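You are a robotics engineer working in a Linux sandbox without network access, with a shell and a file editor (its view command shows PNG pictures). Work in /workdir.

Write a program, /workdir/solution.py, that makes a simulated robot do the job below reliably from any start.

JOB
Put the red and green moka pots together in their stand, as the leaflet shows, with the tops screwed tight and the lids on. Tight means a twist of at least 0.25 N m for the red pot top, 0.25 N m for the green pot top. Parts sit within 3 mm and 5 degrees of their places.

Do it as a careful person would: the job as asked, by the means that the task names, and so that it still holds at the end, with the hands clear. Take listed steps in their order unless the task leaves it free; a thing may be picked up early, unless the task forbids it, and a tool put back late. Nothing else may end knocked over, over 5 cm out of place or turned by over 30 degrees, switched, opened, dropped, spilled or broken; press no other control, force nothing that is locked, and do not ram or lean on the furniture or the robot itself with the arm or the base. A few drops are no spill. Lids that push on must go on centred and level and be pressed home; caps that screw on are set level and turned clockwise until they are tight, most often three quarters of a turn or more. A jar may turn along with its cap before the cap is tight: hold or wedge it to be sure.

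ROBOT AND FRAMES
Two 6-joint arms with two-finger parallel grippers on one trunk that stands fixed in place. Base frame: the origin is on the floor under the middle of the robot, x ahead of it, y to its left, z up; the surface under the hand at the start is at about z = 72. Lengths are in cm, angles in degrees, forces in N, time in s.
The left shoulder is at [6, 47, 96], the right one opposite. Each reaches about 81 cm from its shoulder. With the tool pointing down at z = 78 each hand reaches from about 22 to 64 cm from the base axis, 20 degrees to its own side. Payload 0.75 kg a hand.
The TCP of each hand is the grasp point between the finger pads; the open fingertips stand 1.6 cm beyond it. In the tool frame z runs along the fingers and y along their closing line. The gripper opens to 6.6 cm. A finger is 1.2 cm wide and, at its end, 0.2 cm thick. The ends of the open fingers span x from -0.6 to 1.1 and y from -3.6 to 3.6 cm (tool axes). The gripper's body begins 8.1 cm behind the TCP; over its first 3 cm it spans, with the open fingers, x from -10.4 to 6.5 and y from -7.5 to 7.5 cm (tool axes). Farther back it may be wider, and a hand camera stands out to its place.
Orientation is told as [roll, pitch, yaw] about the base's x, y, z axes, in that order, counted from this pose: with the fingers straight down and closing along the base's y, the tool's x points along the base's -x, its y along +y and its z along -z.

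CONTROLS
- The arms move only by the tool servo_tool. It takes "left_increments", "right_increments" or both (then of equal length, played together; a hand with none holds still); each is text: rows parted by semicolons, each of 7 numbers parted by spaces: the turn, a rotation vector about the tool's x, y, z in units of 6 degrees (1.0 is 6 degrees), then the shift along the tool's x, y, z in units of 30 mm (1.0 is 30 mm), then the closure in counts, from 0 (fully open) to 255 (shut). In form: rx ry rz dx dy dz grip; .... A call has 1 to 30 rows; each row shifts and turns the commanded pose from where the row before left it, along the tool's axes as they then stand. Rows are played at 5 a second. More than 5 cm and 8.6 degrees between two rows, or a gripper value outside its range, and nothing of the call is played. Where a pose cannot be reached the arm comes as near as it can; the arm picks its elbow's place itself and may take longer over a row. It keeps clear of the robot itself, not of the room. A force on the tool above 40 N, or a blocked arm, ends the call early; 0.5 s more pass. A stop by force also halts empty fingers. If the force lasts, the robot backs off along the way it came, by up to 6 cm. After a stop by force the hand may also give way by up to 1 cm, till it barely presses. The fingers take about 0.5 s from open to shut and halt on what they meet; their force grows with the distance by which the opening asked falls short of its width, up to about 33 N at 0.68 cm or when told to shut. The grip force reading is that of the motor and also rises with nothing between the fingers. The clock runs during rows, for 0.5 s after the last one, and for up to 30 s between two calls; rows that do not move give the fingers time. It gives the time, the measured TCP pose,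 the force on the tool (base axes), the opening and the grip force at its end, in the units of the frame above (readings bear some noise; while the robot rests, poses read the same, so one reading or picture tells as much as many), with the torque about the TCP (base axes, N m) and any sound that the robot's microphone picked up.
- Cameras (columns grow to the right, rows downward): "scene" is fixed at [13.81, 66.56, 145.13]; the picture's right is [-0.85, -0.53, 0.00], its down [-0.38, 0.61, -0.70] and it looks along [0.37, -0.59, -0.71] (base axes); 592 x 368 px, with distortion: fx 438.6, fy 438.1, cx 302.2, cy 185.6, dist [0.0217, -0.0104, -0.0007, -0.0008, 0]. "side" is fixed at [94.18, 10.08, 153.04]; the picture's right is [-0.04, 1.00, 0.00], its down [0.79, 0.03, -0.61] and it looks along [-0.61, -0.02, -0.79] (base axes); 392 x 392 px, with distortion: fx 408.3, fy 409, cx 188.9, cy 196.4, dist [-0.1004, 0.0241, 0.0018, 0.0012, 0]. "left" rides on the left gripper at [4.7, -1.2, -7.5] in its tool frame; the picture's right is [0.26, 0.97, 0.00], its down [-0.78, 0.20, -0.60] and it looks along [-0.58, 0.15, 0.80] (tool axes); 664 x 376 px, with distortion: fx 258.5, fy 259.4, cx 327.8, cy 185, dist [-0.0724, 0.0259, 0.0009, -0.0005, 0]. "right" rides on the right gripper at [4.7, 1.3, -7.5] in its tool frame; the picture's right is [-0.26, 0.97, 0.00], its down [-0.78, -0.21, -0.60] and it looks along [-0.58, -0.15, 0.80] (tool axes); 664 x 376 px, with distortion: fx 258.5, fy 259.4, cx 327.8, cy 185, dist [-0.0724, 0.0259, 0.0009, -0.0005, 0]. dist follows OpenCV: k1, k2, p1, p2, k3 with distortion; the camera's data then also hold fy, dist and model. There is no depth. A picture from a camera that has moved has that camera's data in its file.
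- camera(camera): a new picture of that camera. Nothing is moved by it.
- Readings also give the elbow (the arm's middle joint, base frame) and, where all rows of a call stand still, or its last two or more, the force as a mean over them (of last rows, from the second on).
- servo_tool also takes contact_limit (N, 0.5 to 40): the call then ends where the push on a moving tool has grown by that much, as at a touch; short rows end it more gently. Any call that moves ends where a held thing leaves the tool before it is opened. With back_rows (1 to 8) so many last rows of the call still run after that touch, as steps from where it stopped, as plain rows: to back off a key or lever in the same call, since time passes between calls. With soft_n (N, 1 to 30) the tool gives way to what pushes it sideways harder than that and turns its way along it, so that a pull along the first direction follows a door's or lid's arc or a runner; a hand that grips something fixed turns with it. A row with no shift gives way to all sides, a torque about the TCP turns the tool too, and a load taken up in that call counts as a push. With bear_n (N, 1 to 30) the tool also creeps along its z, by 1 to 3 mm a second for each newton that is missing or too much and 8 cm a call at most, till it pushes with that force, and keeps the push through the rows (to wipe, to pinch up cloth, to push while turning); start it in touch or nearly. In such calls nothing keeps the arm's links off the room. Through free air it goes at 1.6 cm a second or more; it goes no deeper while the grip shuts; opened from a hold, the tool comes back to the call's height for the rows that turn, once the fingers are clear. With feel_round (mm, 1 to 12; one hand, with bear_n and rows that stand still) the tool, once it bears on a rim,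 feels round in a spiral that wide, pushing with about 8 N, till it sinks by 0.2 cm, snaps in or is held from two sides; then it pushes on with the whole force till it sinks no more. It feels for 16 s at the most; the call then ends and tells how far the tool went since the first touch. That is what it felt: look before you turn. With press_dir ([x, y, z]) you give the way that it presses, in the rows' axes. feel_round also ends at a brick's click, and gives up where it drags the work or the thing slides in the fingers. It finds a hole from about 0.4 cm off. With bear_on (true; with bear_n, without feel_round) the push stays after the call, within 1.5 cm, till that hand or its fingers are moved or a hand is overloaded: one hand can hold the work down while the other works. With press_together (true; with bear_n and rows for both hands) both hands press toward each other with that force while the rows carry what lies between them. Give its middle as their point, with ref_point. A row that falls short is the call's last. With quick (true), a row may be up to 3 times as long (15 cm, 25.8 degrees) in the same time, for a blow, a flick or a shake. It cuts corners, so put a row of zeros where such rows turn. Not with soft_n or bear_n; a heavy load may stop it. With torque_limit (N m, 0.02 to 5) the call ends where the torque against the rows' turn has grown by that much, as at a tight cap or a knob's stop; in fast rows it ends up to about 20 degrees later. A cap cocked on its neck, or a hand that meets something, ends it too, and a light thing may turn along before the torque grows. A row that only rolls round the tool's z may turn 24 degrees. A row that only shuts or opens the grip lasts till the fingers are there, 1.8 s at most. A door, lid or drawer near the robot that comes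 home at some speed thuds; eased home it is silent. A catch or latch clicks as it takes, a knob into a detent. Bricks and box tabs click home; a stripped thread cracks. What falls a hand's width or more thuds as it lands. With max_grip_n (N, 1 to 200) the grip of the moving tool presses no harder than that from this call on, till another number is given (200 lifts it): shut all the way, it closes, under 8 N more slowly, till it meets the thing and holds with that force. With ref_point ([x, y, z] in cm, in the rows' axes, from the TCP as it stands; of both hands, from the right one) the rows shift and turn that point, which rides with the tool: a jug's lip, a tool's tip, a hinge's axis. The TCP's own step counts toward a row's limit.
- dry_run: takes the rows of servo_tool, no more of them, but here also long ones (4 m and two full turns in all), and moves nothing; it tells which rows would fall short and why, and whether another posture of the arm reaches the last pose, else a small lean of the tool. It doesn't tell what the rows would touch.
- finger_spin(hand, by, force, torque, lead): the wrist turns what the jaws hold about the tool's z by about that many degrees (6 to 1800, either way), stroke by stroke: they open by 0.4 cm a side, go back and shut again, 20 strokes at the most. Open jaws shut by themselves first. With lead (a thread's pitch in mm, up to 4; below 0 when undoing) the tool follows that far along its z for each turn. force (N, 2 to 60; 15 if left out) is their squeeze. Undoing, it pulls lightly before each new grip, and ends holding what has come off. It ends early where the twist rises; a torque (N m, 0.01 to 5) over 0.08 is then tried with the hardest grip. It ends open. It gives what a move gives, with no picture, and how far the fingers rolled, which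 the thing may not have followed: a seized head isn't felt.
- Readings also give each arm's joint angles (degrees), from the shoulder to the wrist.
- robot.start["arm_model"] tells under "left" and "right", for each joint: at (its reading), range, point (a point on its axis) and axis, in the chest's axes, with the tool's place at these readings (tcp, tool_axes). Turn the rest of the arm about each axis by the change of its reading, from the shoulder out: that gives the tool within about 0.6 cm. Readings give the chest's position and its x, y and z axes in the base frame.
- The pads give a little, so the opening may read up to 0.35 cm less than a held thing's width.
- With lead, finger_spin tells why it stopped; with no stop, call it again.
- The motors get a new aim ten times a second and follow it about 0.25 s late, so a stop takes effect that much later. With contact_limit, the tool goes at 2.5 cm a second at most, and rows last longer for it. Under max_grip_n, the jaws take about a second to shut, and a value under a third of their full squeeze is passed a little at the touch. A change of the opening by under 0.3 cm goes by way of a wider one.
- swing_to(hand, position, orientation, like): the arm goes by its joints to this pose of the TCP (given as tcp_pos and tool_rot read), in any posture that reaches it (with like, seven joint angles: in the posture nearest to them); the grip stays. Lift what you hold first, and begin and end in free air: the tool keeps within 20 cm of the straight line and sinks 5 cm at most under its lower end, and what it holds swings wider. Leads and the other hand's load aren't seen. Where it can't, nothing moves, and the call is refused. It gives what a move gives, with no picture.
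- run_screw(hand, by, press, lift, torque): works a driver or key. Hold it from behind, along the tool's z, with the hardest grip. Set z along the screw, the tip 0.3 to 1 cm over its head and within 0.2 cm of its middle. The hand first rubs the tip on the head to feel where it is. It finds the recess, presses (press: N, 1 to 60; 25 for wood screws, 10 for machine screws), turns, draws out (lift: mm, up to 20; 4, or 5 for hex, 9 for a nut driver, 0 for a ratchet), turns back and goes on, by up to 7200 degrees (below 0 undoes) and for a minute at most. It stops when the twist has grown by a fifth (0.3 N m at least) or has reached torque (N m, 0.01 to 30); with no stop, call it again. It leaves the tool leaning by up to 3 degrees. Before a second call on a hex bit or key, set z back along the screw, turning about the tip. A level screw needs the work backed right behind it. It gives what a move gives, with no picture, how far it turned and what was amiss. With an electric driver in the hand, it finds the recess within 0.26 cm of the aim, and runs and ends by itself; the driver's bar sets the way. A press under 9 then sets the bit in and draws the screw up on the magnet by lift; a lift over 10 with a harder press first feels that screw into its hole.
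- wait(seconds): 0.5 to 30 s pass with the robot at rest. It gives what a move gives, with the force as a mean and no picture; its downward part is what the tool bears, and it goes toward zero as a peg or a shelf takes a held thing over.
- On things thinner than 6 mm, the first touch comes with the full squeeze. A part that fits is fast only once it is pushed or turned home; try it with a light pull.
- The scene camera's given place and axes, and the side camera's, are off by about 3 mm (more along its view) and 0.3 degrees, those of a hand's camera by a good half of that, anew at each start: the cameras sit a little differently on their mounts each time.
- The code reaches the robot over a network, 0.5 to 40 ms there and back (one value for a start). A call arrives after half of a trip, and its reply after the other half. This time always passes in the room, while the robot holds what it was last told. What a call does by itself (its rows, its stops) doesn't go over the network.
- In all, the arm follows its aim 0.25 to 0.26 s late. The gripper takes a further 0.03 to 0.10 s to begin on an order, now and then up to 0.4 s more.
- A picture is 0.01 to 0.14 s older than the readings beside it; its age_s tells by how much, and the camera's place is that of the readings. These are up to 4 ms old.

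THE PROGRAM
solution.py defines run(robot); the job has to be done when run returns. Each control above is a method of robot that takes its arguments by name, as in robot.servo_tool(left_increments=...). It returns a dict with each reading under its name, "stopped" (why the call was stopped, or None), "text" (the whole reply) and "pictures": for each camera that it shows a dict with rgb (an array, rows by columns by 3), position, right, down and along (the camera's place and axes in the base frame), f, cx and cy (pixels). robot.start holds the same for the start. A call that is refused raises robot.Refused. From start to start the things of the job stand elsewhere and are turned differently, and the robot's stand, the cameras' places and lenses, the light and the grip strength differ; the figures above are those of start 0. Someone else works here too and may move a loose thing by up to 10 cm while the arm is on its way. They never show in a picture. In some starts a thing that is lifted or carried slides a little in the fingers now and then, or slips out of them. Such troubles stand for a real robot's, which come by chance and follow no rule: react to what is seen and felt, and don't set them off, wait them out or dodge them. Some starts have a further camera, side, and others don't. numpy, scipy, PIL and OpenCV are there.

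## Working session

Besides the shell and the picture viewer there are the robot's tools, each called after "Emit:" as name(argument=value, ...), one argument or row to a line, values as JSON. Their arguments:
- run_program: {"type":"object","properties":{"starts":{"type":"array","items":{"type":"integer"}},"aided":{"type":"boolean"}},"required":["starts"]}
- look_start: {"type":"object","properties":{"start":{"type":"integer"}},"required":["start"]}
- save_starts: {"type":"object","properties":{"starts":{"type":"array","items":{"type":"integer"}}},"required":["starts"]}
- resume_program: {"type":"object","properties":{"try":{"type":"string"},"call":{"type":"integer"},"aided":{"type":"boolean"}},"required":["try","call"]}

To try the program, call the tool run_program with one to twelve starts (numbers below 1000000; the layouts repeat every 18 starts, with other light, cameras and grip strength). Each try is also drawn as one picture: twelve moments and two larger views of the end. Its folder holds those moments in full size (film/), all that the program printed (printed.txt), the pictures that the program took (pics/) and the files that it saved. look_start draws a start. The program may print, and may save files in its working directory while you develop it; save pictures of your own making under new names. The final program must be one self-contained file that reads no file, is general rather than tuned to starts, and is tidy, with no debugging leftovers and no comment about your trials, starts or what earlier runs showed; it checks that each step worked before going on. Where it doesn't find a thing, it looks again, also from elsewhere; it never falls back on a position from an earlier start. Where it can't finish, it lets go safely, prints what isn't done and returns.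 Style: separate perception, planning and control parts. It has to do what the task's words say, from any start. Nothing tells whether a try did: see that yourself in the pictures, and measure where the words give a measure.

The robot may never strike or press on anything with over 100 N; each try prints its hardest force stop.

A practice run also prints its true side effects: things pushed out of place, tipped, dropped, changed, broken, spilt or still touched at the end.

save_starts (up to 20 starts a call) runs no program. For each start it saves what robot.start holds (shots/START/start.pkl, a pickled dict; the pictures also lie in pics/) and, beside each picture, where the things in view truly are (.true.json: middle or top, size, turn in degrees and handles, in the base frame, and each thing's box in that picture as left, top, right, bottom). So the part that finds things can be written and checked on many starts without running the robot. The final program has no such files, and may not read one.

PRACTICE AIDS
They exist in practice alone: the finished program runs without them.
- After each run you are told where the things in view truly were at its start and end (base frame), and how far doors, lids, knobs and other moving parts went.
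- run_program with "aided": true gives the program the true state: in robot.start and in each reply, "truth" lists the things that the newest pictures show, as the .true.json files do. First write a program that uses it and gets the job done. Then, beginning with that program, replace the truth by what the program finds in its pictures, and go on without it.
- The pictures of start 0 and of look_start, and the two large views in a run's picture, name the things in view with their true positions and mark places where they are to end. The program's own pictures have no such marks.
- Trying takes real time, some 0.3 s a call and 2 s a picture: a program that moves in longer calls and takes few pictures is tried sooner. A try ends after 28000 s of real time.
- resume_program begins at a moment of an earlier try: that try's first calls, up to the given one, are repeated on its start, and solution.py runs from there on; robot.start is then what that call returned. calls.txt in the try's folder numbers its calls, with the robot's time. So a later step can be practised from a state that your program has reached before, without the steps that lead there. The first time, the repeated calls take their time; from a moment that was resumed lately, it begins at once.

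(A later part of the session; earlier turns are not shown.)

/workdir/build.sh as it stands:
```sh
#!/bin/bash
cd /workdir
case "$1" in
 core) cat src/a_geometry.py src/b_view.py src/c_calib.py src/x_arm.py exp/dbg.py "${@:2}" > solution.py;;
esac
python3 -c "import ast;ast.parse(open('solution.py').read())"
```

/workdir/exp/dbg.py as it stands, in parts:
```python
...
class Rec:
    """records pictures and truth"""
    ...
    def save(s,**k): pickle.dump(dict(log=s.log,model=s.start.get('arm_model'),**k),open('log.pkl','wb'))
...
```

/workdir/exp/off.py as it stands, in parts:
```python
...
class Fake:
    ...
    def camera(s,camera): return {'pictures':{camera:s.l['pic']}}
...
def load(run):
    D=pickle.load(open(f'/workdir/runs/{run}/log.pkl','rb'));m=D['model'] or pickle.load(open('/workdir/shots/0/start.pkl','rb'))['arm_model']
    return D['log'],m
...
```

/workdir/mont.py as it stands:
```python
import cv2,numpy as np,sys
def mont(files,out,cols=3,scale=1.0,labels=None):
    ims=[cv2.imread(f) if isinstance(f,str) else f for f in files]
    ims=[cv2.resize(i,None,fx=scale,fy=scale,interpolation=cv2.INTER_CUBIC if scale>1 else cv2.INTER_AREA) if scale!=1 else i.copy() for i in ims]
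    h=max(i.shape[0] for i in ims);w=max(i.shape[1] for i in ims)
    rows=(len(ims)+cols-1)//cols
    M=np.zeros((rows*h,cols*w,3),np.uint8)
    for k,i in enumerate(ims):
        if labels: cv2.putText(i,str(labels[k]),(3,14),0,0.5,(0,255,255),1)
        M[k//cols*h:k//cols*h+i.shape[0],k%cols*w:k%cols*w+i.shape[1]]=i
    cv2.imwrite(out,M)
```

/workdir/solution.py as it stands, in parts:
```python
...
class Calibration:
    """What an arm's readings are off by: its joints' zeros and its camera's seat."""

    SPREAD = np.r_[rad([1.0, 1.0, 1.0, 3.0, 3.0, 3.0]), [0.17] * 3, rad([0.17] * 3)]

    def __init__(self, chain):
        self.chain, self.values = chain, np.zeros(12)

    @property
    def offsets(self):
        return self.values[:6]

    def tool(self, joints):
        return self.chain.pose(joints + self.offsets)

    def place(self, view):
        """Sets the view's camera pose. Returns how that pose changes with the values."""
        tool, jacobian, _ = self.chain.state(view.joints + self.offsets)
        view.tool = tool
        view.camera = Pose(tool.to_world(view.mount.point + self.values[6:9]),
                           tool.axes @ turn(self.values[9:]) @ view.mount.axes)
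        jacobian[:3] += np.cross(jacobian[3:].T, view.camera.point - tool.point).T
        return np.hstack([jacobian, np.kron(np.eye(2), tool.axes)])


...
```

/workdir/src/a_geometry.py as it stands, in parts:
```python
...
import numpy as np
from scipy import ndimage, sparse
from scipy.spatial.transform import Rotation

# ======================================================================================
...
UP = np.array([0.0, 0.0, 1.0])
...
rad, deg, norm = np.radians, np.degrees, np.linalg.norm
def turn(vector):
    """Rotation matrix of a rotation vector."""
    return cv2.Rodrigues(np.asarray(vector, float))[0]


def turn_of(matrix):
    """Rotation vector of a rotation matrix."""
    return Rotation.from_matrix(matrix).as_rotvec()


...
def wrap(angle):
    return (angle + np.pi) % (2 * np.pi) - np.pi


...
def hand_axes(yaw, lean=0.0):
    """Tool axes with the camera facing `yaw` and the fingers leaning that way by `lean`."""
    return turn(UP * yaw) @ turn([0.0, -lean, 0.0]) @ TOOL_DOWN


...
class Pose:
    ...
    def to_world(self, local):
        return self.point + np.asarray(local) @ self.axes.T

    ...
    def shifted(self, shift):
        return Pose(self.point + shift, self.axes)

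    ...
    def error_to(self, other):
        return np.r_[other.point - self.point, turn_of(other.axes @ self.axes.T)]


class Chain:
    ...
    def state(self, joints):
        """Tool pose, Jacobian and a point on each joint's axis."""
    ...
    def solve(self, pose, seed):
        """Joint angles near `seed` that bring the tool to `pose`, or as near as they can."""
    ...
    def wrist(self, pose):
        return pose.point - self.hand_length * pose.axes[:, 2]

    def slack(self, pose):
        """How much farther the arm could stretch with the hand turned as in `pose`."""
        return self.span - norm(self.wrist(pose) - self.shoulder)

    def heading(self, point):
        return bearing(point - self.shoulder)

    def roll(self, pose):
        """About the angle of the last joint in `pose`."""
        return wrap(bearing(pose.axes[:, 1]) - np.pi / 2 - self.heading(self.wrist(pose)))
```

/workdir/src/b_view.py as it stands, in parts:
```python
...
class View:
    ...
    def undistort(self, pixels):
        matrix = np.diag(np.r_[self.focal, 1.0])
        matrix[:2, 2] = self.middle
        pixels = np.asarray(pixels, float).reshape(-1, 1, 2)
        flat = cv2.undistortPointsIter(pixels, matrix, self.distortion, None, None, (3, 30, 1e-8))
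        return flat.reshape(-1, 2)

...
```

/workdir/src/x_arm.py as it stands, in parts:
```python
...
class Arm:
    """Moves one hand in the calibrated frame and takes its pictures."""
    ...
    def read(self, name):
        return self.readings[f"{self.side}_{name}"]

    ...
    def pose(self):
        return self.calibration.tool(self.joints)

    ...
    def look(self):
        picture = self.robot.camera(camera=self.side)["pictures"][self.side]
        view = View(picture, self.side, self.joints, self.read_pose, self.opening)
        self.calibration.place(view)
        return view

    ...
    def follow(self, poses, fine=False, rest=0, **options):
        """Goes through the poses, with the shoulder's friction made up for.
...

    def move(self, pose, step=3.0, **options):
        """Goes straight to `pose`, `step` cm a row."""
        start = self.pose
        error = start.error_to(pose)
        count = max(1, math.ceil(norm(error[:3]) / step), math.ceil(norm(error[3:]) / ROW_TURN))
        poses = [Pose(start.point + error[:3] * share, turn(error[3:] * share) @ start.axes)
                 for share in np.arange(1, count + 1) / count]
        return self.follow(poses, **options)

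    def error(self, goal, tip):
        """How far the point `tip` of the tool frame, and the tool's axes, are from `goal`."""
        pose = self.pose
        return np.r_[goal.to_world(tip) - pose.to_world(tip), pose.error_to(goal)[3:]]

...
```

```bash
cd /workdir; cat exp/e9.py; echo ------; cat exp/e13.py; echo -----; cat exp/e11.py; echo ------; cat exp/ba.py; echo ------; cat exp/pba.py; echo -----; cat exp/off.py
```

```text
def run(robot):
    R,A,B=arms0(robot);yaw=-30;ax=hand_axes(rad(yaw))
    B.move(Pose(np.array([30,-40,100.]),hand_axes(rad(20))))
    def back(z): A.set_opening(6.6);rise(A,z,.7);show(A,'risen')
    hover(A,[44.6,15.4],yaw);A.move(Pose(np.array([44.6,15.4,84.]),ax),rest=2)
    pk=stand(A)
    loc=pick(A,'boiler','large boiler',BZ,5.0,-40,20)
    for k in range(3):
        loc,v,c=over(A,'boiler',loc,pk,yaw,2);old=pk;pk=stand(A,cyl(c,3.1,6.2))
        if norm(pk-old)<.5: break
    pk=old if norm(pk-old)<.3 else pk
    down(A,loc,pk-UP*1.5,yaw,'boiler');back(85)
    c,_=find(A,'boiler',at_height(pk,BZ+1.5),tag='placed');tr(R,'large boiler','pot stand')
    RIM=BZ+7.7
    loc=pick(A,'funnel','large filled funnel',BZ,5.3+1.1,-15)
    loc,v,_=over(A,'funnel',loc,at_height(c,RIM-5.2),yaw,6)
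    down(A,loc,at_height(c,RIM-5.2+.8),yaw,'funnel',force=7);back(85)
    c,_=find(A,'funnel',at_height(c,RIM-5.2),tag='placed');tr(R,'large filled funnel','large boiler')
    loc=pick(A,'gasket','large gasket',BZ,1.78,-60)
    loc,v,_=over(A,'gasket',loc,at_height(c,RIM),yaw,2)
    down(A,loc,at_height(c,RIM-1),yaw,'gasket');back(85)
    c,_=find(A,'gasket',at_height(c,RIM-.3),zs=.3,tag='placed',tilt=.05);tr(R,'large gasket','large boiler')
    gtop=R.truth['large gasket']['foot_top_z'][1]-.1
    loc=pick(A,'plate','large filter plate',BZ+.7,2.0,-25)
    loc,v,_=over(A,'plate',loc,at_height(c,gtop),yaw,2)
    down(A,loc,at_height(c,gtop-1),yaw,'plate');back(85)
    c2,_=find(A,'plate',at_height(c,gtop-.3),zs=.3,tag='placed',tilt=.05);tr(R,'large filter plate','large gasket','large boiler')
    loc=pick(A,'top','red pot top',BZ,6.6,0,30)
    loc,v,_=over(A,'top',loc,at_height(c,gtop),90,2.5);show(A,'top over');print(repr(c),repr(loc),gtop)
    R.save()
------
def run(robot):
    R,A,B=arms0(robot);A.closure=255;c=np.array([44.9,15.3,86.1])
    def st(tag):
        R.tag=tag;A.look();show(A,tag);print('      rel',(R.truth['red pot top']['yaw']-R.truth['large boiler']['yaw'])%360,[(R.truth[n]['yaw'],R.truth[n]['centre']) for n in('red pot top','large boiler','pot stand')],R.truth['red pot top']['foot_top_z'])
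    for f in (15,15,22,22,22,28,28,28):
        r=R.servo_tool(left_increments=';'.join(['0 0 0 0 0 0 255']*4+['0 0 .5 0 0 0 255']*5),bear_n=f,torque_limit=1.2);A.readings.update(r)
        st('turn %d'%f)
    A.command=A.joints;A.command_known=False
    r=R.wait(seconds=1);A.readings.update(r);show(A,'wait')
    A.set_opening(6.6);show(A,'open');rise(A,91,.5);st('risen')
    c,_=find(A,'top',at_height(c,79.45));yaw=-30
    hover(A,c,yaw,95)
    loc=pick(A,'lid','red pot lid',BZ,3.4,-30,20)
    hover(A,A.pose.point,yaw,97)
    loc,v,_=over(A,'lid',loc,at_height(c,86.9),yaw,2.5)
    down(A,loc,at_height(c,85.5),yaw,'lid');R.tag='lid down';A.look();tr(R,'red pot lid','red pot top')
    for f in (12,20,28):
        A.sink(Pose(at_height(c,85)-A.pose.axes@loc,A.pose.axes),loc,force=f);show(A,'press');R.tag='lid press';A.look();tr(R,'red pot lid')
    R.save()
-----
def run(robot):
    R,A,B=arms0(robot);A.closure=255;c=np.array([44.75,15.33,86.1])
    def st(tag):
        R.tag=tag;A.look();show(A,tag);print('      ',[(R.truth[n]['yaw'],R.truth[n]['centre']) for n in('red pot top','large boiler','pot stand')],R.truth['red pot top']['foot_top_z'])
    A.set_opening(6.6);rise(A,90.5,.5);st('risen')
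    for y in(-150,-90,-30): A.move(Pose(at_height(c,92),hand_axes(rad(y))))
    A.move(Pose(at_height(c,89.5),hand_axes(rad(-30))),.7);c2,_=find(A,'top',at_height(c,79.7));c=at_height(c2,86.1)
    down(A,np.zeros(3),c,-30,'regrip');A.set_opening(0,40);st('regrip')
    for i in range(12):
        r=R.servo_tool(left_increments=';'.join(['0 0 .5 0 0 0 255']*5),bear_n=8,torque_limit=.8);A.readings.update(r)
        st('turn %d'%i)
        if r['stopped']: break
    R.save()
------
from fit import *
import scipy.sparse as sp, scipy.sparse.linalg as spl
def feats(cam,side):
    g=cv2.cvtColor(cam.rgb,cv2.COLOR_RGB2GRAY);g=(np.sqrt(g/255.)*255).astype(np.uint8)
    m=cv2.erode(fmask(side),np.ones((9,9),np.uint8))
    k,d=cv2.SIFT_create(contrastThreshold=.015,enable_precise_upscale=True).detectAndCompute(g,m)
    d=np.sqrt(d/d.sum(1,keepdims=True))
    return np.array([x.pt for x in k]),d
def tracks(cams,F):
    rays=[c.rays(f[0]) for c,f in zip(cams,F)];rays=[r/np.linalg.norm(r,axis=1)[:,None] for r in rays]
    par={}
    def find(a):
        while par.setdefault(a,a)!=a: a=par[a]
        return a
    npair=0
    for i in range(len(cams)):
        for j in range(i):
            S=F[i][1]@F[j][1].T;a=np.arange(len(S));b=S.argmax(1);s1=S[a,b];mut=S.argmax(0)[b]==a
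            S[a,b]=0;s2=S.max(1);ok=mut&((1-s1)<.7**2*(1-s2));a=a[ok];b=b[ok]
            if len(a)<12: continue
            A=rays[i][a]@cams[i].R;B=rays[j][b]@cams[j].R
            E,inl=cv2.findEssentialMat(A[:,:2]/A[:,2:],B[:,:2]/B[:,2:],np.eye(3),cv2.RANSAC,.999,1/258)
            if inl is None or inl.sum()<12: continue
            npair+=1
            for x,y in zip(a[inl.ravel()>0],b[inl.ravel()>0]): par[find((i,x))]=find((j,y))
    G={}
    for a in list(par): G.setdefault(find(a),[]).append(a)
    T=[g for g in G.values() if len({v for v,_ in g})==len(g) and len(g)>=3]
    return T,rays
def skew(v):
    K=np.zeros((len(v),3,3));K[:,0,1]=-v[:,2];K[:,0,2]=v[:,1];K[:,1,0]=v[:,2];K[:,1,2]=-v[:,0];K[:,2,0]=-v[:,1];K[:,2,1]=v[:,0];return K
if __name__=='__main__':
  for run in sys.argv[1:]:
    D=pickle.load(open(f'runs/{run}/log.pkl','rb'));PO=pickle.load(open(f'runs/{run}/poses.pkl','rb'))
    cams=[Cam(l['pic']) for l in D['log']];F=[feats(c,l['cam']) for c,l in zip(cams,D['log'])]
    T,rays=tracks(cams,F);print('feats',np.mean([len(f[0]) for f in F]),'tracks',len(T),'obs',sum(map(len,T)))
    C=np.array([p[0] for p in PO]);R=np.array([p[1] for p in PO]);C0=C.copy();R0_=R.copy()
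    X=[];vi=[];pi=[];ob=[]
    for g in T:
        d=np.array([(rays[v][k]@cams[v].R)@R[v].T for v,k in g]);c=C[[v for v,_ in g]]
        Pm=np.eye(3)-d[:,:,None]*d[:,None]
        if np.linalg.eigvalsh(Pm.mean(0))[0]<.002: continue
        x=np.linalg.solve(Pm.sum(0),np.einsum('nij,nj->i',Pm,c))
        if (((x-c)*d).sum(1)<4).any(): continue
        for v,k in g: vi.append(v);pi.append(len(X));n=rays[v][k]@cams[v].R;ob.append(n[:2]/n[2])
        X.append(x)
    X=np.array(X);vi=np.array(vi);pi=np.array(pi);ob=np.array(ob);nv=len(C);no=len(vi)
    for it in range(40):
        d=X[pi]-C[vi];Y=np.einsum('nji,nj->ni',R[vi],d);Y[:,2]=np.maximum(Y[:,2],1);r=(Y[:,:2]/Y[:,2:]-ob)*258
        Jp=np.zeros((no,2,3));Jp[:,0,0]=Jp[:,1,1]=1;Jp[:,:,2]=-Y[:,:2]/Y[:,2:];Jp*=258/Y[:,2,None,None]
        JX=Jp@R[vi].transpose(0,2,1);JC=np.concatenate([-JX,JX@skew(d)],2)
        sg=max(.5,6*.8**it);w=1/(1+(r**2).sum(1)/sg**2)/.4
        rows=np.repeat(np.arange(2*no),9);cols=np.concatenate([vi[:,None]*6+np.arange(6),6*nv+pi[:,None]*3+np.arange(3)],1).repeat(2,0).ravel()
        J=sp.csr_matrix(((np.concatenate([JC,JX],2)*w[:,None,None]).ravel(),(rows,cols)));H=(J.T@J).tocsc();g=J.T@(r*w[:,None]).ravel()
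        pr=np.r_[np.tile([1/.3**2]*3+[1/.01**2]*3,nv),np.full(3*len(X),1e-3)]
        g[:6*nv]+=pr[:6*nv]*np.c_[C-C0,Rot.from_matrix(R@R0_.transpose(0,2,1)).as_rotvec()].ravel()
        H=H+sp.diags(pr);dx=-spl.spsolve(H.tocsc(),g);dc=dx[:6*nv].reshape(-1,6)
        C+=dc[:,:3];R=Rot.from_rotvec(dc[:,3:]).as_matrix()@R;X+=dx[6*nv:].reshape(-1,3)
    e=np.linalg.norm(r,axis=1);print('med px',np.median(e),'inl',(e<1).mean(),np.bincount(vi[e<1],minlength=nv))
    print('moved',np.median(np.abs(C-C0),0),np.abs(C-C0).max(0))
    Hc=H[:6*nv,:6*nv].toarray()
    out=[(C[v],R[v],dict(cov=np.linalg.inv(Hc[6*v:6*v+6,6*v:6*v+6])*4)) for v in range(nv)]
    pickle.dump(out,open(f'runs/{run}/poses_ba.pkl','wb'))
------
from ba import *
import os
def grav(k,q):
    p,R,J,P,A=k.fk(q,True)
    pts=[(P[1]+P[2])/2,(P[2]+P[4])/2,P[4]+8*R[:,2]];ms=[.8,.8,.9];last=[1,2,5]
    t=np.zeros(6)
    for x,m,l in zip(pts,ms,last):
        for j in range(l+1): t[j]+=A[j]@np.cross((x-P[j])/100,[0,0,-9.8*m])
    return t
def load(run):
    D=pickle.load(open(f'runs/{run}/log.pkl','rb'))
    cams=[Cam(l['pic']) for l in D['log']]
    f=f'runs/{run}/tracks.pkl'
    if not os.path.exists(f):
        F=[feats(c,l['cam']) for c,l in zip(cams,D['log'])];pickle.dump(tracks(cams,F),open(f,'wb'))
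    return D,cams,*pickle.load(open(f,'rb'))
def basis(q,g,e,use):
    cols=[np.eye(6)];pr=[1,1.5,1.5,3,3,3]
    if 'g' in use: cols.append(np.diag(g)[:,[1,2,4]]);pr+=[.3,.3,1]
    if 'b' in use: cols.append(np.diag(np.tanh(e/.15)));pr+=[.2]*6
    if 's' in use: cols+= [np.diag(np.sin(q)),np.diag(np.cos(q))];pr+=[.5]*12
    return np.hstack(cols),pr
def solve(D,cams,T,rays,use,X0):
    K={s:Kin(D['model'][s]) for s in('left','right')};V=[]
    for l,cam in zip(D['log'],cams):
        m=D['moves'][l['move']];k=K[l['cam']];q=k.ik(m['p'],m['R'],m['q']);qc=k.ik(m['cp'],m['cR'],m['q'])
        B,pr=basis(q,grav(k,q),np.degrees(qc-q),use);p,R=k.fk(q)
        V.append((k,q,B,R.T@(cam.c-p),R.T@cam.R,int(l['cam']=='right')))
    nb=B.shape[1];pr=pr+[.2]*3+[.2]*3+([.3]*6 if 'w' in use else [1e-4]*6);n1=len(pr);pr=np.tile(pr,2)
    def poses(x):
        C=[];Rs=[];Js=[]
        for k,q,B,c0,Rc,s in V:
            y=x[s*n1:(s+1)*n1];p,R,J,_,_=k.fk(q+np.radians(B@y[:nb]),True)
            c=p+R@(c0+y[nb:nb+3]);Rr=R@rot(np.radians(y[nb+3:nb+6]))@Rc
            J=J.copy();J[:3]+=np.cross(J[3:].T,c-p).T;A=np.zeros((6,2*n1));a=A[:,s*n1:(s+1)*n1]
            a[:,:nb]=np.radians(J@B);a[:3,nb:nb+3]=R;a[3:,nb+3:nb+6]=np.radians(R)
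            Q=rot(np.radians(y[nb+9:]));c=k.sh+Q@(c-k.sh)+y[nb+6:nb+9];Rr=Q@Rr
            a[:3,nb+6:nb+9]=np.eye(3);a[3:,nb+9:]=np.radians(np.eye(3));a[:3,nb+9:]=-np.radians(skew((c-k.sh)[None])[0])
            C.append(c);Rs.append(Rr);Js.append(A)
        return np.array(C),np.array(Rs),np.array(Js)
    x=np.zeros(2*n1)
    C,R=X0
    X=[];vi=[];pi=[];ob=[]
    for g in T:
        d=np.array([(rays[v][k]@cams[v].R)@R[v].T for v,k in g]);c=C[[v for v,_ in g]]
        Pm=np.eye(3)-d[:,:,None]*d[:,None]
        if np.linalg.eigvalsh(Pm.mean(0))[0]<.002: continue
        xx=np.linalg.solve(Pm.sum(0),np.einsum('nij,nj->i',Pm,c))
        if (((xx-c)*d).sum(1)<4).any(): continue
        for v,k in g: vi.append(v);pi.append(len(X));n=rays[v][k]@cams[v].R;ob.append(n[:2]/n[2])
        X.append(xx)
    X=np.array(X);vi=np.array(vi);pi=np.array(pi);ob=np.array(ob);no=len(vi);S=sp.csr_matrix((np.ones(no),(pi,np.arange(no))))
    for it in range(30):
        C,R,Js=poses(x)
        d=X[pi]-C[vi];Y=np.einsum('nji,nj->ni',R[vi],d);Y[:,2]=np.maximum(Y[:,2],1);r=(Y[:,:2]/Y[:,2:]-ob)*258
        Jp=np.zeros((no,2,3));Jp[:,0,0]=Jp[:,1,1]=1;Jp[:,:,2]=-Y[:,:2]/Y[:,2:];Jp*=258/Y[:,2,None,None]
        sg=max(.6,30*.75**it);w=1/(1+(r**2).sum(1)/sg**2)/.6
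        JX=Jp@R[vi].transpose(0,2,1)*w[:,None,None];JC=np.concatenate([-JX,JX@skew(d)],2)@Js[vi];rw=r*w[:,None]
        Hx=(S@(JX.transpose(0,2,1)@JX).reshape(no,-1)).reshape(-1,3,3)+1e-3*np.eye(3);Hi=np.linalg.inv(Hx)
        Wm=(S@(JX.transpose(0,2,1)@JC).reshape(no,-1)).reshape(len(X),3,-1);gx=S@np.einsum('nij,ni->nj',JX,rw)
        A=JC.reshape(2*no,-1);HW=(Hi@Wm).reshape(-1,2*n1)
        H=A.T@A-Wm.reshape(-1,2*n1).T@HW+np.diag(1/pr**2);g=A.T@rw.ravel()-HW.T@gx.ravel()+x/pr**2
        dx=-np.linalg.solve(H,g);x+=dx;X-=np.einsum('nij,nj->ni',Hi,gx+Wm@dx)
    e=np.linalg.norm(r,axis=1)
    print(use,'med px %.3f inl %.3f'%(np.median(e),(e<1).mean()))
    return x.reshape(2,-1),np.sqrt(np.diag(np.linalg.inv(H))).reshape(2,-1),C,R
if __name__=='__main__':
  for run in sys.argv[1:]:
    D,cams,T,rays=load(run);PO=pickle.load(open(f'runs/{run}/poses_ba.pkl','rb'));X0=np.array([p[0] for p in PO]),np.array([p[1] for p in PO])
    for use in ('','g','gb','gw','gs','gbws'):
        x,sd,C,R=solve(D,cams,T,rays,use,X0)
        if use in('g','gb','gs'): print(x[:,:-6]);
        if use=='gw': print(x[:,-6:])
        if use=='g': pickle.dump(list(zip(C,R)),open(f'runs/{run}/poses_p.pkl','wb'));PE=pickle.load(open(f'runs/{run}/poses.pkl','rb'));print('vs edges',np.median(C-[p[0] for p in PE],0))
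-----
"""offline: load the core + a log, rebuild views"""
import sys,pickle
sys.path.insert(0,'/workdir')
from mont import mont
exec(''.join(open('/workdir/'+f).read() for f in ['src/a_geometry.py','src/b_view.py','src/c_calib.py','src/x_arm.py','exp/dbg.py','exp/h5.py']))
class Fake:
    def __init__(s,l): s.l=l
    def camera(s,camera): return {'pictures':{camera:s.l['pic']}}
def view_of(l,model,cal=None):
    rd=dict(l['read']);rd['arm_model']=model
    A=Arm(Fake(l),rd,l['cam']);x=CALX[l['cam']].copy();x[:6]=rad(x[:6]);x[9:]=rad(x[9:]);A.calibration.values=x if cal is None else cal
    return A.look()
def load(run):
    D=pickle.load(open(f'/workdir/runs/{run}/log.pkl','rb'));m=D['model'] or pickle.load(open('/workdir/shots/0/start.pkl','rb'))['arm_model']
    return D['log'],m
def draw(v,outl,pose,scale=3,crop=None,half=110):
    im=cv2.resize(v.rgb[:,:,::-1],None,fx=scale,fy=scale,interpolation=cv2.INTER_CUBIC)
    px=v.project(pose.to_world(outl.points))
    for p in px: cv2.circle(im,tuple(((p+.5)*scale-.5).round().astype(int)),1,(0,255,0),-1)
    c=(px.mean(0) if crop is None else np.array(crop))*scale
    im=cv2.copyMakeBorder(im,*[half*scale]*4,cv2.BORDER_CONSTANT);c=c.astype(int)
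    return im[c[1]:c[1]+2*half*scale,c[0]:c[0]+2*half*scale]
```

View /workdir/start0/pics/000_scene.png

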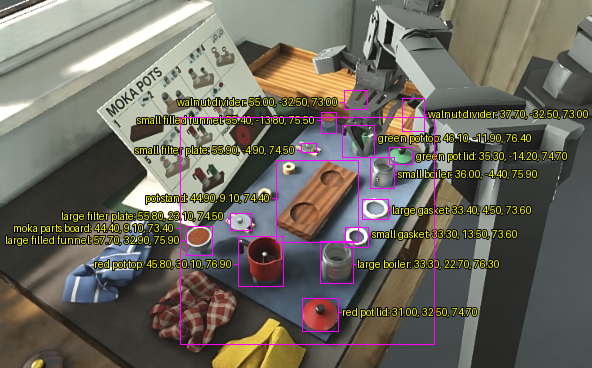

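View /workdir/start0/pics/000_left.png

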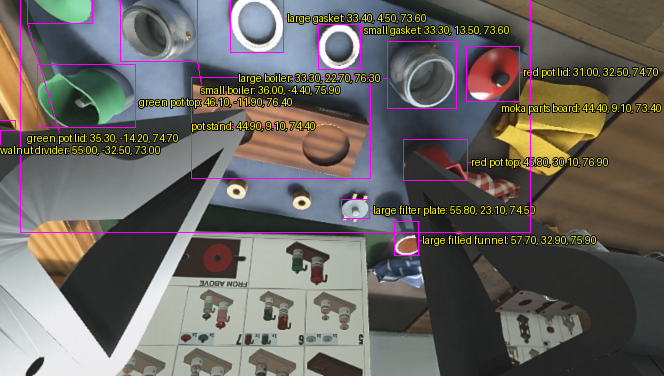

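```bash
cd /workdir; export OMP_NUM_THREADS=1 OPENBLAS_NUM_THREADS=1; python3 - <<'E'
import pickle,numpy as np
A=pickle.load(open('shots/all.pkl','rb'))
names=['large boiler','small boiler','large filled funnel','small filled funnel','large gasket','small gasket','large filter plate','small filter plate','red pot top','green pot top','red pot lid','green pot lid','pot stand']
print(' '*16,' '.join('%-11s'%(n.split()[0][0]+' '+n.split()[-1]) for n in names))
for k in range(18):
    T=A[k];b=T['moka parts board'];c=np.array(b['centre'])
    print('%2d %4.1f %4.1f %4.1f'%(k,c[0],c[1],b['foot_top_z'][1]),' '.join('%5.1f,%5.1f'%tuple(np.array(T[n]['centre'])[:2]-c[:2]) if n in T else '     ?     ' for n in names))
print(A[0]['moka parts board'],A[0]['red pot top'])
m=pickle.load(open('shots/0/start.pkl','rb'))['arm_model']
for s in m: print(s,m[s]['range'])
E
tail -30 runs/017_start0/printed.txt | cut -c1-260; ls runs/017_start0
```

```text
                 l boiler    s boiler    l funnel    s funnel    l gasket    s gasket    l plate     s plate     r top       g top       r lid       g lid       p stand    
 0 44.4  9.1 74.8 -11.1, 13.6  -8.4,-13.5  13.3, 23.8  11.0,-22.9 -11.0, -4.6 -11.1,  4.4  11.4, 14.0  11.5,-14.0   1.4, 21.0   1.7,-21.0 -13.4, 23.4  -9.1,-23.3   0.5,  0.0
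 1 43.4  7.4 74.8 -11.2, 13.5 -12.3,  6.2  11.1,-23.2  11.4,  5.2 -13.6, -8.8  10.8, -1.3  11.3, 14.2  11.7,-13.8   8.3, 25.3  -0.9,-16.9 -11.3, 22.8 -10.6,-23.2   0.5,  0.0
 2 43.5 -0.9 74.8 -10.9, 13.8 -12.4, -9.6  13.8, -7.0   8.2,  1.5  -6.9, 22.8 -13.1,  4.4  11.6, 13.9  11.4,-14.1  12.7, 21.5   7.0,-23.1  -1.8, 14.9 -13.1,-21.1  -0.5, -1.3
 3 39.7 12.5 74.8 -11.3, 13.5 -11.9, -7.6   9.5, -4.5  11.4,  5.2  12.4,-21.2 -12.5,  0.9  11.2, 14.2  11.8,-13.8  -0.7, 19.7   1.0,-18.4 -11.5, 22.8 -10.5,-23.2   0.5,  0.0
 4 40.0 12.0 74.8 -13.6, 12.0  14.6,-20.4  11.5, -5.0  11.5,  5.0 -10.2, -3.5 -11.0,  4.5  11.5, 14.0  11.5,-14.0   0.4, 18.0  -2.2,-17.5 -13.1, 22.2 -14.0,-21.7   0.5,  0.0
 5 45.0  7.0 74.8 -13.6, 13.1 -11.0,-13.7  10.9,-23.6  14.1,  6.6 -11.0, -4.5  -8.9,  2.9  11.5, 14.0  11.5,-14.0   6.9, 23.2   0.0,-18.7 -10.9, 25.3 -11.0,-23.0   0.5,  0.0
 6 42.7  7.6 74.8 -11.0, 13.7 -14.7,-13.9   3.1,-16.2  14.9,  4.3 -14.4, -2.2  10.9, 25.3  11.5, 14.0  11.5,-14.0   1.6, 21.0   3.2,-24.5 -12.8, 26.6  13.5,-21.0   0.5,  0.0
 7 44.4  7.1 74.8 -10.0, 10.1  -3.0,-16.3   9.5,  1.3   2.9, 14.6 -11.4,  0.8   2.3, 23.6  11.5, 14.0  11.5,-14.0  11.7, 22.9  12.0,-22.5  -6.0, 21.5 -13.5,-19.5   0.5,  0.0
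 8 45.6  8.0 74.8  -9.5, 11.9 -14.5,-11.2  11.6, -4.9   9.5,  2.3 -10.9, -4.5  -9.0,-21.7  11.5, 14.1  11.6,-13.9  -0.4, 22.9   1.7,-21.0 -10.8, 20.5  13.1,-21.0   0.5,  0.0
 9 45.0 12.0 74.8  -9.9, 13.0 -13.2,-14.2  12.9,  0.2   9.8,-23.6 -11.0, -4.5 -11.0,  4.5  11.5, 14.0  11.5,-14.0  13.5, 23.6   1.6,-21.0   0.3, 20.0 -12.9,-22.6   0.5,  0.0
10 40.0 12.0 74.8  -9.5, 15.7 -11.0,-13.7  13.8, -2.4  12.4, 20.5  -8.6, -4.6 -13.0,  4.5  11.5, 14.0  11.5,-14.0   1.6, 21.0   1.6,-21.0  -9.0, 25.9 -13.6,-24.0   1.5, -1.2
11 45.0 17.0 74.8 -11.0, 13.7  -8.4,-12.1  11.5, -5.0  14.7,  3.2 -11.0, -4.5 -10.1,  3.6  11.5, 14.0  11.5,-14.0   8.5, 23.6   1.6,-21.0 -11.1, 25.9  -8.1,-21.3   0.5,  0.0
12 43.4  7.2 74.8 -11.0, 13.7 -14.1,-10.0  13.8,  6.8  13.2, 21.1  -2.6,-17.3 -11.0,  4.5  11.5, 14.0  11.5,-14.0   3.0, 18.8   7.9,-21.9  -7.4, 23.8 -11.6,-21.8   0.5,  0.0
13 40.3 12.3 74.8 -10.9, 13.8 -11.2,-13.6  13.8, -2.7   9.4,-23.4 -11.1, -4.4 -11.0,  4.6  11.6, 13.9  11.3,-14.1  -1.6, 23.7   0.7,-18.3 -10.8, 23.1 -11.3,-22.9   0.5,  0.0
14 45.0 17.0 74.8 -11.0, 13.7  -8.9,-14.8  12.7, 21.7  -1.8,  9.7 -11.0, -4.5 -13.3,  6.2  11.5, 14.0  11.5,-14.0   2.4, 23.0   6.9,-22.4 -10.2, 23.7 -11.0,-23.0   2.6, -5.1
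15 40.0 17.0 74.8 -11.0, 13.7 -11.0,-13.7   9.1,  3.6  -4.5,-14.3 -12.0, -3.0 -11.0,  4.5  11.5, 14.0  11.5,-14.0   2.9, 19.3   6.7,-22.5 -13.9, 25.7 -12.1,-22.7   0.5,  0.0
16 39.7 22.9 74.8 -11.1, 13.7  -9.4,-12.6  14.1, -2.9  14.4,  4.1  -9.9, -3.9 -11.1,  4.5  11.4, 14.1  11.6,-13.9   1.8, 22.6   3.0,-17.8 -11.3, 25.3  -9.9,-24.0   0.5,  0.0
17 44.4  6.9 74.8 -10.9, 13.9 -14.1,-15.7   9.0,-20.8  11.2, 20.2 -12.1, -7.4 -11.5,  2.8  11.6, 13.9  11.3,-14.1   0.2, 22.1  -0.5,-17.2 -10.7, 23.2 -14.0,-23.4   0.5,  0.0
{'name': 'moka parts board', 'centre': [44.4, 9.1, 73.4], 'size': [54.0, 33.0, 2.8], 'yaw': -90.0, 'tilt': 0, 'foot_top_z': [72.0, 74.8], 'box': [20, -10, 530, 232]} {'name': 'red pot top', 'centre': [45.8, 30.1, 76.9], 'size': [9.4, 6.2, 7.4], 'yaw': -180.0, 'tilt': 0, 'foot_top_z': [73.2, 80.6], 'box': [403, 139, 467, 180]}
left [[-175.0, 175.0], [-104.0, 70.0], [0.0, 0.0], [2.0, 178.0], [-175.0, 175.0], [-105.0, 126.0], [-175.0, 175.0]]
right [[-175.0, 175.0], [-104.0, 70.0], [0.0, 0.0], [2.0, 178.0], [-175.0, 175.0], [-105.0, 126.0], [-175.0, 175.0]]
turn 22 # 8 p [45.23 15.15 83.23] rpy [ -0.2  -1.2 -19.7] F [-3.0, 4.8, 24.4] M [0.7, 0.65, 0.56] w 5.76 30.0 
      rel 139.0 [(17.0, [43.9, 14.5, 83.2]), (-122.0, [45.4, 14.9, 77.8]), (-91.0, [45.1, 8.9, 74.4])] [79.5, 87.0]
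turn 22 # 10 p [45.24 15.1  83.22] rpy [ -0.1  -1.3 -34.1] F [-6.0, 5.4, 24.9] M [0.61, 0.12, 0.63] w 5.76 30.5 
      rel 137.0 [(2.0, [43.8, 14.8, 83.2]), (-135.0, [45.4, 14.9, 77.8]), (-91.0, [45.1, 8.9, 74.4])] [79.5, 87.0]
turn 28 # 12 p [45.26 15.05 83.25] rpy [  0.   -1.5 -38. ] F [2.6, -2.3, 5.4] M [0.05, 0.13, -0.07] w 5.76 30.1 ['stopped in row 8 (left hand): the force on the tool passed its limit at 40 N (the readings are from after the stop); the commanded pose is now the
      rel 136.0 [(-2.0, [43.8, 14.9, 83.3]), (-138.0, [45.4, 14.9, 77.8]), (-91.0, [45.2, 8.8, 74.4])] [79.5, 87.0]
turn 28 # 14 p [45.66 14.72 83.36] rpy [  0.2  -3.3 -49.8] F [-17.0, 12.4, 26.0] M [0.45, 0.69, 0.58] w 5.79 31.1 
      rel 134.0 [(-13.0, [44.3, 14.8, 83.4]), (-147.0, [45.6, 14.7, 77.9]), (-91.0, [45.3, 8.8, 74.4])] [79.4, 87.4]
turn 28 # 16 p [45.64 13.97 83.32] rpy [  1.5  -4.3 -66.8] F [-8.8, 5.6, 26.0] M [0.09, 1.13, 0.09] w 5.79 29.9 
      rel 134.0 [(-15.0, [44.0, 14.9, 83.3]), (-149.0, [45.6, 14.7, 77.9]), (-92.0, [45.3, 8.7, 74.4])] [79.5, 87.2]
wait # 17 p [45.67 13.95 83.32] rpy [  1.5  -4.4 -66.8] F [-8.4, 5.6, 26.8] M [0.05, 1.09, 0.12] w 5.8 30.1 
open # 18 p [45.65 13.95 83.38] rpy [  1.5  -4.5 -66.8] F [3.5, -3.4, 0.9] M [0.15, 0.13, -0.01] w 6.63 0.0 
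risen # 21 p [45.65 14.08 91.31] rpy [  1.6  -4.7 -67. ] F [-2.7, 2.9, -5.5] M [-0.18, -0.11, -0.01] w 6.63 0.0 
      rel 134.0 [(-15.0, [44.1, 15.2, 83.3]), (-149.0, [45.6, 14.8, 77.8]), (-92.0, [45.3, 8.7, 74.4])] [79.6, 87.0]
  ring top  [45.4  15.13 79.5 ] tilt [-0.02  0.08] sup 0.79 seen 1.00
  ring lid pre [30.75 32.71 73.11] tilt [0.02 0.07] sup 0.91 seen 1.00
grip lid left 0.08 # 54 p [30.77 32.54 76.56] rpy [ -0.2  -0.2 -30.1] F [-3.0, 1.2, 2.3] M [-0.03, -0.14, -0.02] w 1.47 19.1 
  ring lid gripped [30.73 32.64 73.12] tilt [-0.    0.02] sup 0.88 seen 0.61
  local [0.09 0.07 3.44]
  ring lid held [45.78 15.02 89.92] tilt [-0.05  0.09] sup 0.84 seen 0.61
  local [0.09 0.09 3.42]
lid left 0.73 calls 18 err [-0.09  0.09] # 80 p [45.52 14.93 89.65] rpy [ -0.   -0.1 -30. ] F [5.4, -3.7, 8.3] M [0.09, 0.23, -0.01] w 1.47 19.1 
   truth red pot lid [45.7, 14.7, 87.9] yaw -89.0 tilt 0 [86.3, 89.5]
   truth red pot top [44.1, 15.2, 83.3] yaw -15.0 tilt 0 [79.5, 87.0]
press # 85 p [45.53 14.94 89.61] rpy [  0.   -0.2 -30.1] F [6.3, -6.0, 13.2] M [0.21, 0.16, -0.05] w 1.47 19.7 
   truth red pot lid [45.7, 14.7, 87.9] yaw -89.0 tilt 0 [86.3, 89.5]
press # 96 p [45.45 14.99 89.21] rpy [ -0.2  -1.1 -30.1] F [9.2, -5.3, 22.0] M [0.19, 0.25, 0.0] w 1.47 19.8 
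   truth red pot lid [45.6, 14.7, 87.9] yaw -89.0 tilt 0 [86.3, 89.4]
press # 104 p [45.43 14.99 89.16] rpy [ -0.2  -1.5 -30.1] F [8.2, -4.8, 33.0] M [0.32, 0.34, -0.03] w 1.47 19.1 
   truth red pot lid [45.6, 14.7, 87.9] yaw -89.0 tilt 0 [86.3, 89.4]
calls.txt
film
film.png
log.pkl
pics
printed.txt
solution.py
trace.txt
```

```bash
cd /workdir; export OMP_NUM_THREADS=1 OPENBLAS_NUM_THREADS=1; python3 - <<'E'
import pickle,numpy as np
A=pickle.load(open('shots/all.pkl','rb'))
names=['large boiler','small boiler','large filled funnel','small filled funnel','large gasket','small gasket','large filter plate','small filter plate','red pot top','green pot top','red pot lid','green pot lid','pot stand']
for n in names:
    print(n,{(tuple(A[k][n]['foot_top_z']),A[k][n]['tilt']) for k in range(18) if n in A[k]})
print([A[k]['pot stand']['yaw'] for k in range(18)])
print([A[k]['red pot top']['yaw'] for k in range(18)])
print([A[k]['green pot top']['yaw'] for k in range(18)])
for k in range(18):
    b=A[k]['moka parts board']['centre']
    out=[]
    for n,t in A[k].items():
        if n in names or n=='moka parts board' or 'centre' not in t: continue
        c=t['centre'];top=t.get('foot_top_z',[0,c[2]])[1]
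        if abs(c[1]-b[1])<45 and abs(c[0]-b[0])<36 and top>76: out.append('%s(%.0f,%.0f,%.0f)'%(n[:14],c[0]-b[0],c[1]-b[1],top))
    print(k,out)
E
cat runs/017_start0/calls.txt | tail -3
```

```text
large boiler {((73.2, 79.4), 0)}
small boiler {((73.2, 78.6), 0)}
large filled funnel {((73.2, 78.5), 0)}
small filled funnel {((73.2, 77.7), 0)}
large gasket {((73.2, 74.0), 0)}
small gasket {((73.2, 74.0), 0)}
large filter plate {((73.9, 75.1), 0)}
small filter plate {((73.9, 75.1), 0)}
red pot top {((73.2, 80.6), 0)}
green pot top {((73.2, 79.6), 0)}
red pot lid {((73.2, 76.3), 0)}
green pot lid {((73.2, 76.3), 0)}
pot stand {((73.2, 75.6), 0)}
[-90.0, -89.0, 87.0, -89.0, -90.0, -90.0, -90.0, -90.0, -90.0, -90.0, -87.0, -90.0, -90.0, -91.0, 86.0, -90.0, -90.0, -91.0]
[-180.0, -6.0, 172.0, 0.0, -13.0, -45.0, 180.0, 108.0, 37.0, 87.0, 180.0, -87.0, 74.0, 107.0, 54.0, 86.0, 125.0, 104.0]
[-180.0, -22.0, -17.0, -116.0, -9.0, 77.0, 179.0, -71.0, -180.0, -180.0, 180.0, -180.0, 145.0, 149.0, -18.0, 24.0, 106.0, 51.0]
0 []
1 []
2 []
3 []
4 []
5 []
6 []
7 []
8 []
9 []
10 ['moka leaflet(31,1,98)']
11 []
12 []
13 []
14 []
15 []
16 []
17 []
556 507.4 s servo_tool
557 508.1 s servo_tool
558 508.1 s camera
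```

```bash
cd /workdir; cat > src/c_calib.py <<'E'
# ======================================================================================
# Perception: where the hands truly are
# ======================================================================================

class Calibration:
    """What an arm's readings are off by: its joints' zeros and its camera's seat."""

    SPREAD = np.r_[rad([1.0, 1.0, 1.0, 3.0, 3.0, 3.0]), [0.17] * 3, rad([0.17] * 3)]

    def __init__(self, chain):
        self.chain, self.values = chain, np.zeros(12)

    @property
    def offsets(self):
        return self.values[:6]

    def tool(self, joints):
        return self.chain.pose(joints + self.offsets)

    def place(self, view):
        """Sets the view's camera pose. Returns how that pose changes with the values."""
        tool, jacobian, _ = self.chain.state(view.joints + self.offsets)
        view.tool = tool
        view.camera = Pose(tool.to_world(view.mount.point + self.values[6:9]),
                           tool.axes @ turn(self.values[9:]) @ view.mount.axes)
        jacobian[:3] += np.cross(jacobian[3:].T, view.camera.point - tool.point).T
        return np.hstack([jacobian, np.kron(np.eye(2), tool.axes)])


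def find_features(view):
    """Undistorted places and descriptors of the distinct spots in a view."""
    grey = (np.sqrt(cv2.cvtColor(view.rgb, cv2.COLOR_RGB2GRAY) / 255) * 255).astype(np.uint8)
    mask = cv2.erode(view.free.astype(np.uint8), np.ones((9, 9), np.uint8))
    sift = cv2.SIFT_create(nfeatures=1500, contrastThreshold=0.015, enable_precise_upscale=True)
    spots, descriptors = sift.detectAndCompute(grey, mask)
    if len(spots) < 2:
        return np.zeros((2, 2)), np.zeros((2, 128), np.float32)
    return view.undistort([spot.pt for spot in spots]), np.sqrt(descriptors / descriptors.sum(1, keepdims=True))


def match_features(first, second):
    """Index pairs of the spots that two views share."""
    likeness = first[1] @ second[1].T
    ours, theirs = np.arange(len(likeness)), likeness.argmax(1)
    best, mutual = likeness[ours, theirs], likeness.argmax(0)[theirs] == ours
    likeness[ours, theirs] = 0
    pairs = np.c_[ours, theirs][mutual & (1 - best < 0.5 * (1 - likeness.max(1)))]
    if len(pairs) < 12:
        return []
    _, agree = cv2.findEssentialMat(first[0][pairs[:, 0]], second[0][pairs[:, 1]], np.eye(3),
                                    cv2.RANSAC, 0.999, 0.004)
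    return pairs[agree.ravel() > 0] if agree is not None and agree.sum() >= 12 else []


def find_tracks(views):
    """Spots seen in three or more views: for each sighting its spot, its view and its place."""
    features = [find_features(view) for view in views]
    owner = np.concatenate([[i] * len(places) for i, (places, _) in enumerate(features)])
    first = np.searchsorted(owner, np.arange(len(views)))
    links = np.array([(first[i] + ours, first[j] + theirs) for i in range(len(views)) for j in range(i)
                      for ours, theirs in match_features(features[i], features[j])]).reshape(-1, 2)
    graph = sparse.coo_matrix((np.ones(len(links)), links.T), (len(owner),) * 2)
    count, spot = sparse.csgraph.connected_components(graph, directed=False)
    sightings = np.bincount(spot)
    distinct_views = np.bincount(np.unique(np.c_[spot, owner], axis=0)[:, 0], minlength=count)
    keep = ((sightings >= 3) & (sightings == distinct_views))[spot]
    places = np.vstack([places for places, _ in features])
    return np.unique(spot[keep], return_inverse=True)[1], owner[keep], places[keep]


def calibrate(views, calibrations):
    """Fits the arms' calibrations so that all views agree. Returns the spots that they agree on."""
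    spot, owner, places = find_tracks(views)
    if len(spot) == 0:
        return np.zeros((0, 3))
    sides = list(calibrations)
    gather = sparse.csr_matrix((np.ones(len(spot)), (spot, np.arange(len(spot)))))

    def per_spot(values):
        return (gather @ values.reshape(len(spot), -1)).reshape(-1, *values.shape[1:])

    def cameras():
        slopes = np.zeros((len(views), 6, len(sides), 12))
        for slope, view in zip(slopes, views):
            slope[:, sides.index(view.side)] = calibrations[view.side].place(view)
        return (np.array([view.camera.point for view in views])[owner],
                np.array([view.camera.axes for view in views])[owner],
                slopes.reshape(len(views), 6, -1)[owner])

    def triangulate(centres, axes):
        rays = np.einsum("nij,nj->ni", axes, np.c_[places, np.ones(len(places))])
        rays /= norm(rays, axis=1)[:, None]
        across = np.eye(3) - rays[:, :, None] * rays[:, None]
        guess = centres + 35.0 * rays
        return np.linalg.solve(per_spot(across + 1e-4 * np.eye(3)),
                               per_spot(across @ centres[..., None] + 1e-4 * guess[..., None]))[..., 0]

    prior = np.tile(1 / Calibration.SPREAD ** 2, len(sides))
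    focal = views[0].focal[0]
    for round_ in range(26):
        centres, axes, slopes = cameras()
        if round_ in (0, 4, 8):
            points = triangulate(centres, axes)
        offset = points[spot] - centres
        local = np.einsum("nji,nj->ni", axes, offset)
        depth = np.maximum(local[:, 2:], 1.0)
        miss = (local[:, :2] / depth - places) * focal
        weight = (local[:, 2] > 4) / (1 + (miss ** 2).sum(1) / max(0.6, 30 * 0.75 ** round_) ** 2) / 0.6
        by_local = np.concatenate([np.tile(np.eye(2), (len(spot), 1, 1)), (-local[:, :2] / depth)[..., None]], 2)
        by_point = by_local @ axes.transpose(0, 2, 1) * (focal * weight / depth[:, 0])[:, None, None]
        by_values = np.concatenate([-by_point, np.cross(by_point, offset[:, None])], 2) @ slopes
        weighted = (miss * weight[:, None])[..., None]
        transposed = by_point.transpose(0, 2, 1)
        inverse = np.linalg.inv(per_spot(transposed @ by_point) + 1e-3 * np.eye(3))
        coupling, pull = per_spot(transposed @ by_values), per_spot(transposed @ weighted)
        rows, shared = by_values.reshape(-1, len(prior)), (inverse @ coupling).reshape(-1, len(prior))
        values = np.concatenate([calibrations[side].values for side in sides])
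        step = -np.linalg.solve(rows.T @ rows - coupling.reshape(shared.shape).T @ shared + np.diag(prior),
                                rows.T @ weighted.ravel() - shared.T @ pull.ravel() + prior * values)
        points -= (inverse @ (pull + coupling @ step[:, None]))[..., 0]
        for side, part in zip(sides, (values + step).reshape(-1, 12)):
            calibrations[side].values = part
    cameras()
    return points[per_spot(1.0 * (norm(miss, axis=1) < 1.0)) >= 3]


E
python3 - <<'E'
import re
p='/workdir/src/x_arm.py';s=open(p).read()
old=s[s.index('    def move(self, pose'):s.index('    def error(self')]
new='''    def move(self, pose, step=3.0, **options):
        """Goes straight to `pose`, `step` cm a row, rolling the way that the wrist's range allows."""
        return self.follow(self.chain.line(self.pose, pose, step), **options)

'''
open(p,'w').write(s.replace(old,new))
p='/workdir/src/a_geometry.py';s=open(p).read()
s=s.replace("from scipy import ndimage, sparse\n","from scipy import ndimage, sparse\nfrom scipy.sparse import csgraph\n")
s=s.rstrip()+'''

    def line(self, start, end, step):
        """Poses on the straight way, `step` cm apart, with the roll kept inside the wrist's range."""
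        swing = self.roll(end) - self.roll(start)
        swing += wrap(self.heading(self.wrist(end)) - self.heading(self.wrist(start)))
        tilt, shift = turn_of(turn(-UP * swing) @ end.axes @ start.axes.T), end.point - start.point
        count = max(1, math.ceil(norm(shift) / step), math.ceil(math.hypot(swing, norm(tilt)) / rad(7.0)))
        return [Pose(start.point + shift * share, turn(UP * swing * share) @ turn(tilt * share) @ start.axes)
                for share in np.arange(1, count + 1) / count]


'''
open(p,'w').write(s)
E
sed -i 's/sparse.csgraph.connected/csgraph.connected/' src/c_calib.py
cat > exp/s1.py <<'E'
SURVEY=[(34,12,98,0,-15,0),(42,10,94,-55,0,10),(42,20,97,-100,-20,0),(42,22,97,0,-32,0),(36,22,92,40,-5,-15),(44,32,98,85,-20,0),
(42,42,97,0,-28,0),(46,42,93,-70,5,-15),(34,38,91,-15,12,18),(48,30,91,-35,0,0),(40,34,100,-140,-15,10),(32,30,100,10,-30,-15)]
def survey_pose(row,sign):
    x,y,z,yaw,lean,tilt=row
    return Pose(np.array([x,sign*y,z],float),hand_axes(rad(sign*yaw),rad(lean))@turn([rad(sign*tilt),0,0]))
def run(robot):
    R=Rec(robot);rd=dict(robot.start);arms={s:Arm(R,rd,s) for s in('left','right')};views=[]
    arms['right'].move(Pose(np.array([28,-45,100.]),hand_axes(0)))
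    for s,sign in(('left',1),('right',-1)):
        A=arms[s]
        for row in SURVEY:
            P=survey_pose(row,sign)
            if s=='right': P=P.shifted([0,8,0])
            st=A.move(P,4,rest=1);views.append(A.look())
            if st: print(st)
        A.move(Pose(np.array([28,sign*45,100.]),hand_axes(0)),4)
    R.save()
E
cat > /tmp/chk.py <<'E'
import sys;sys.path.insert(0,'/workdir/exp')
from off import *
exec(open('/workdir/exp/s1.py').read())
st=pickle.load(open('/workdir/shots/0/start.pkl','rb'))
for s,sign in(('left',1),('right',-1)):
    A=Arm(None,st,s);q=A.joints;last=A.pose
    for row in SURVEY:
        P=survey_pose(row,sign)
        if s=='right': P=P.shifted([0,8,0])
        mx=0
        for p in A.chain.line(last,P,4): q=A.chain.solve(p,q);mx=max(mx,norm(A.chain.pose(q).error_to(p)))
        last=P
        low=P.to_world([[x,y,-8.1] for x in(-10.4,6.5) for y in(-7.5,7.5)])
        print(s,row,deg(q).round(),'slack %.1f err %.3f'%(A.chain.slack(P),mx),'body low %.0f xmax %.0f'%(low[:,2].min(),low[:,0].max()))
E
export OMP_NUM_THREADS=1 OPENBLAS_NUM_THREADS=1; python3 /tmp/chk.py
```

```text
left (34, 12, 98, 0, -15, 0) [47. 26. 70. 11. 94. 46.] slack 7.9 err 0.000 body low 103 xmax 46
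left (42, 10, 94, -55, 0, 10) [ 42.  36.  60.  10.  87. -14.] slack 5.4 err 0.000 body low 101 xmax 55
left (42, 20, 97, -100, -20, 0) [ 44.  27.  72. -17.  93. -55.] slack 8.2 err 0.000 body low 101 xmax 50
left (42, 22, 97, 0, -32, 0) [ 28.  37.  57.  16. 114.  31.] slack 4.7 err 0.000 body low 98 xmax 55
left (36, 22, 92, 40, -5, -15) [39. 21. 89.  2. 85. 78.] slack 13.6 err 0.000 body low 97 xmax 50
left (44, 32, 98, 85, -20, 0) [12.  9. 96. 21. 73. 91.] slack 16.0 err 0.000 body low 102 xmax 53
left (42, 42, 97, 0, -28, 0) [  6.  21.  82.   3. 104.   6.] slack 11.2 err 0.000 body low 99 xmax 55
left (46, 42, 93, -70, 5, -15) [  9.   4. 112.  -4.  48. -59.] slack 22.0 err 0.000 body low 98 xmax 54
left (34, 38, 91, -15, 12, 18) [  4.  -9. 134.  26.  50. -29.] slack 31.3 err 0.000 body low 95 xmax 45
left (48, 30, 91, -35, 0, 0) [ 22.  23.  87.  -0.  70. -13.] slack 12.8 err 0.000 body low 99 xmax 61
left (40, 34, 100, -140, -15, 10) [  30.    4.   98.  -18.   83. -105.] slack 16.6 err 0.000 body low 104 xmax 49
left (32, 30, 100, 10, -30, -15) [ 29.  13.  91.   6. 109.  35.] slack 14.0 err 0.000 body low 100 xmax 45
right (34, 12, 98, 0, -15, 0) [ 52.  42.  43.  12. 105.  54.] slack 2.2 err 0.000 body low 103 xmax 46
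right (42, 10, 94, -55, 0, 10) [ 48.  62.  10.  10. 108.  -4.] slack -0.0 err 0.008 body low 101 xmax 55
right (42, 20, 97, -100, -20, 0) [ 50.  42.  46. -16. 105. -52.] slack 2.8 err 0.430 body low 101 xmax 50
right (42, 22, 97, 0, -32, 0) [ 35.  52.  29.  22. 124.  43.] slack 0.7 err 1.208 body low 98 xmax 55
right (36, 22, 92, 40, -5, -15) [46. 31. 73.  4. 91. 85.] slack 8.5 err 0.000 body low 97 xmax 50
right (44, 32, 98, 85, -20, 0) [ 23.  13.  90.  20.  71. 102.] slack 13.9 err 0.000 body low 102 xmax 53
right (42, 42, 97, 0, -28, 0) [ 16.  24.  77.   8. 105.  16.] slack 9.8 err 0.000 body low 99 xmax 55
right (46, 42, 93, -70, 5, -15) [ 21.   8. 108.  -8.  51. -44.] slack 20.2 err 0.000 body low 98 xmax 54
right (34, 38, 91, -15, 12, 18) [ 21.  -6. 130.  24.  45. -11.] slack 29.8 err 0.000 body low 95 xmax 45
right (48, 30, 91, -35, 0, 0) [31. 30. 76. -0. 74. -4.] slack 9.5 err 0.000 body low 99 xmax 61
right (40, 34, 100, -140, -15, 10) [ 40.  13.  87. -16.  88. -97.] slack 12.6 err 0.000 body low 104 xmax 49
right (32, 30, 100, 10, -30, -15) [ 38.  22.  78.  12. 112.  45.] slack 10.0 err 0.000 body low 100 xmax 45
```

```bash
cd /workdir; sed -i "/if s=='right': P=P.shifted/d" exp/s1.py; ./build.sh core exp/s1.py
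```

```text
(no output)
```

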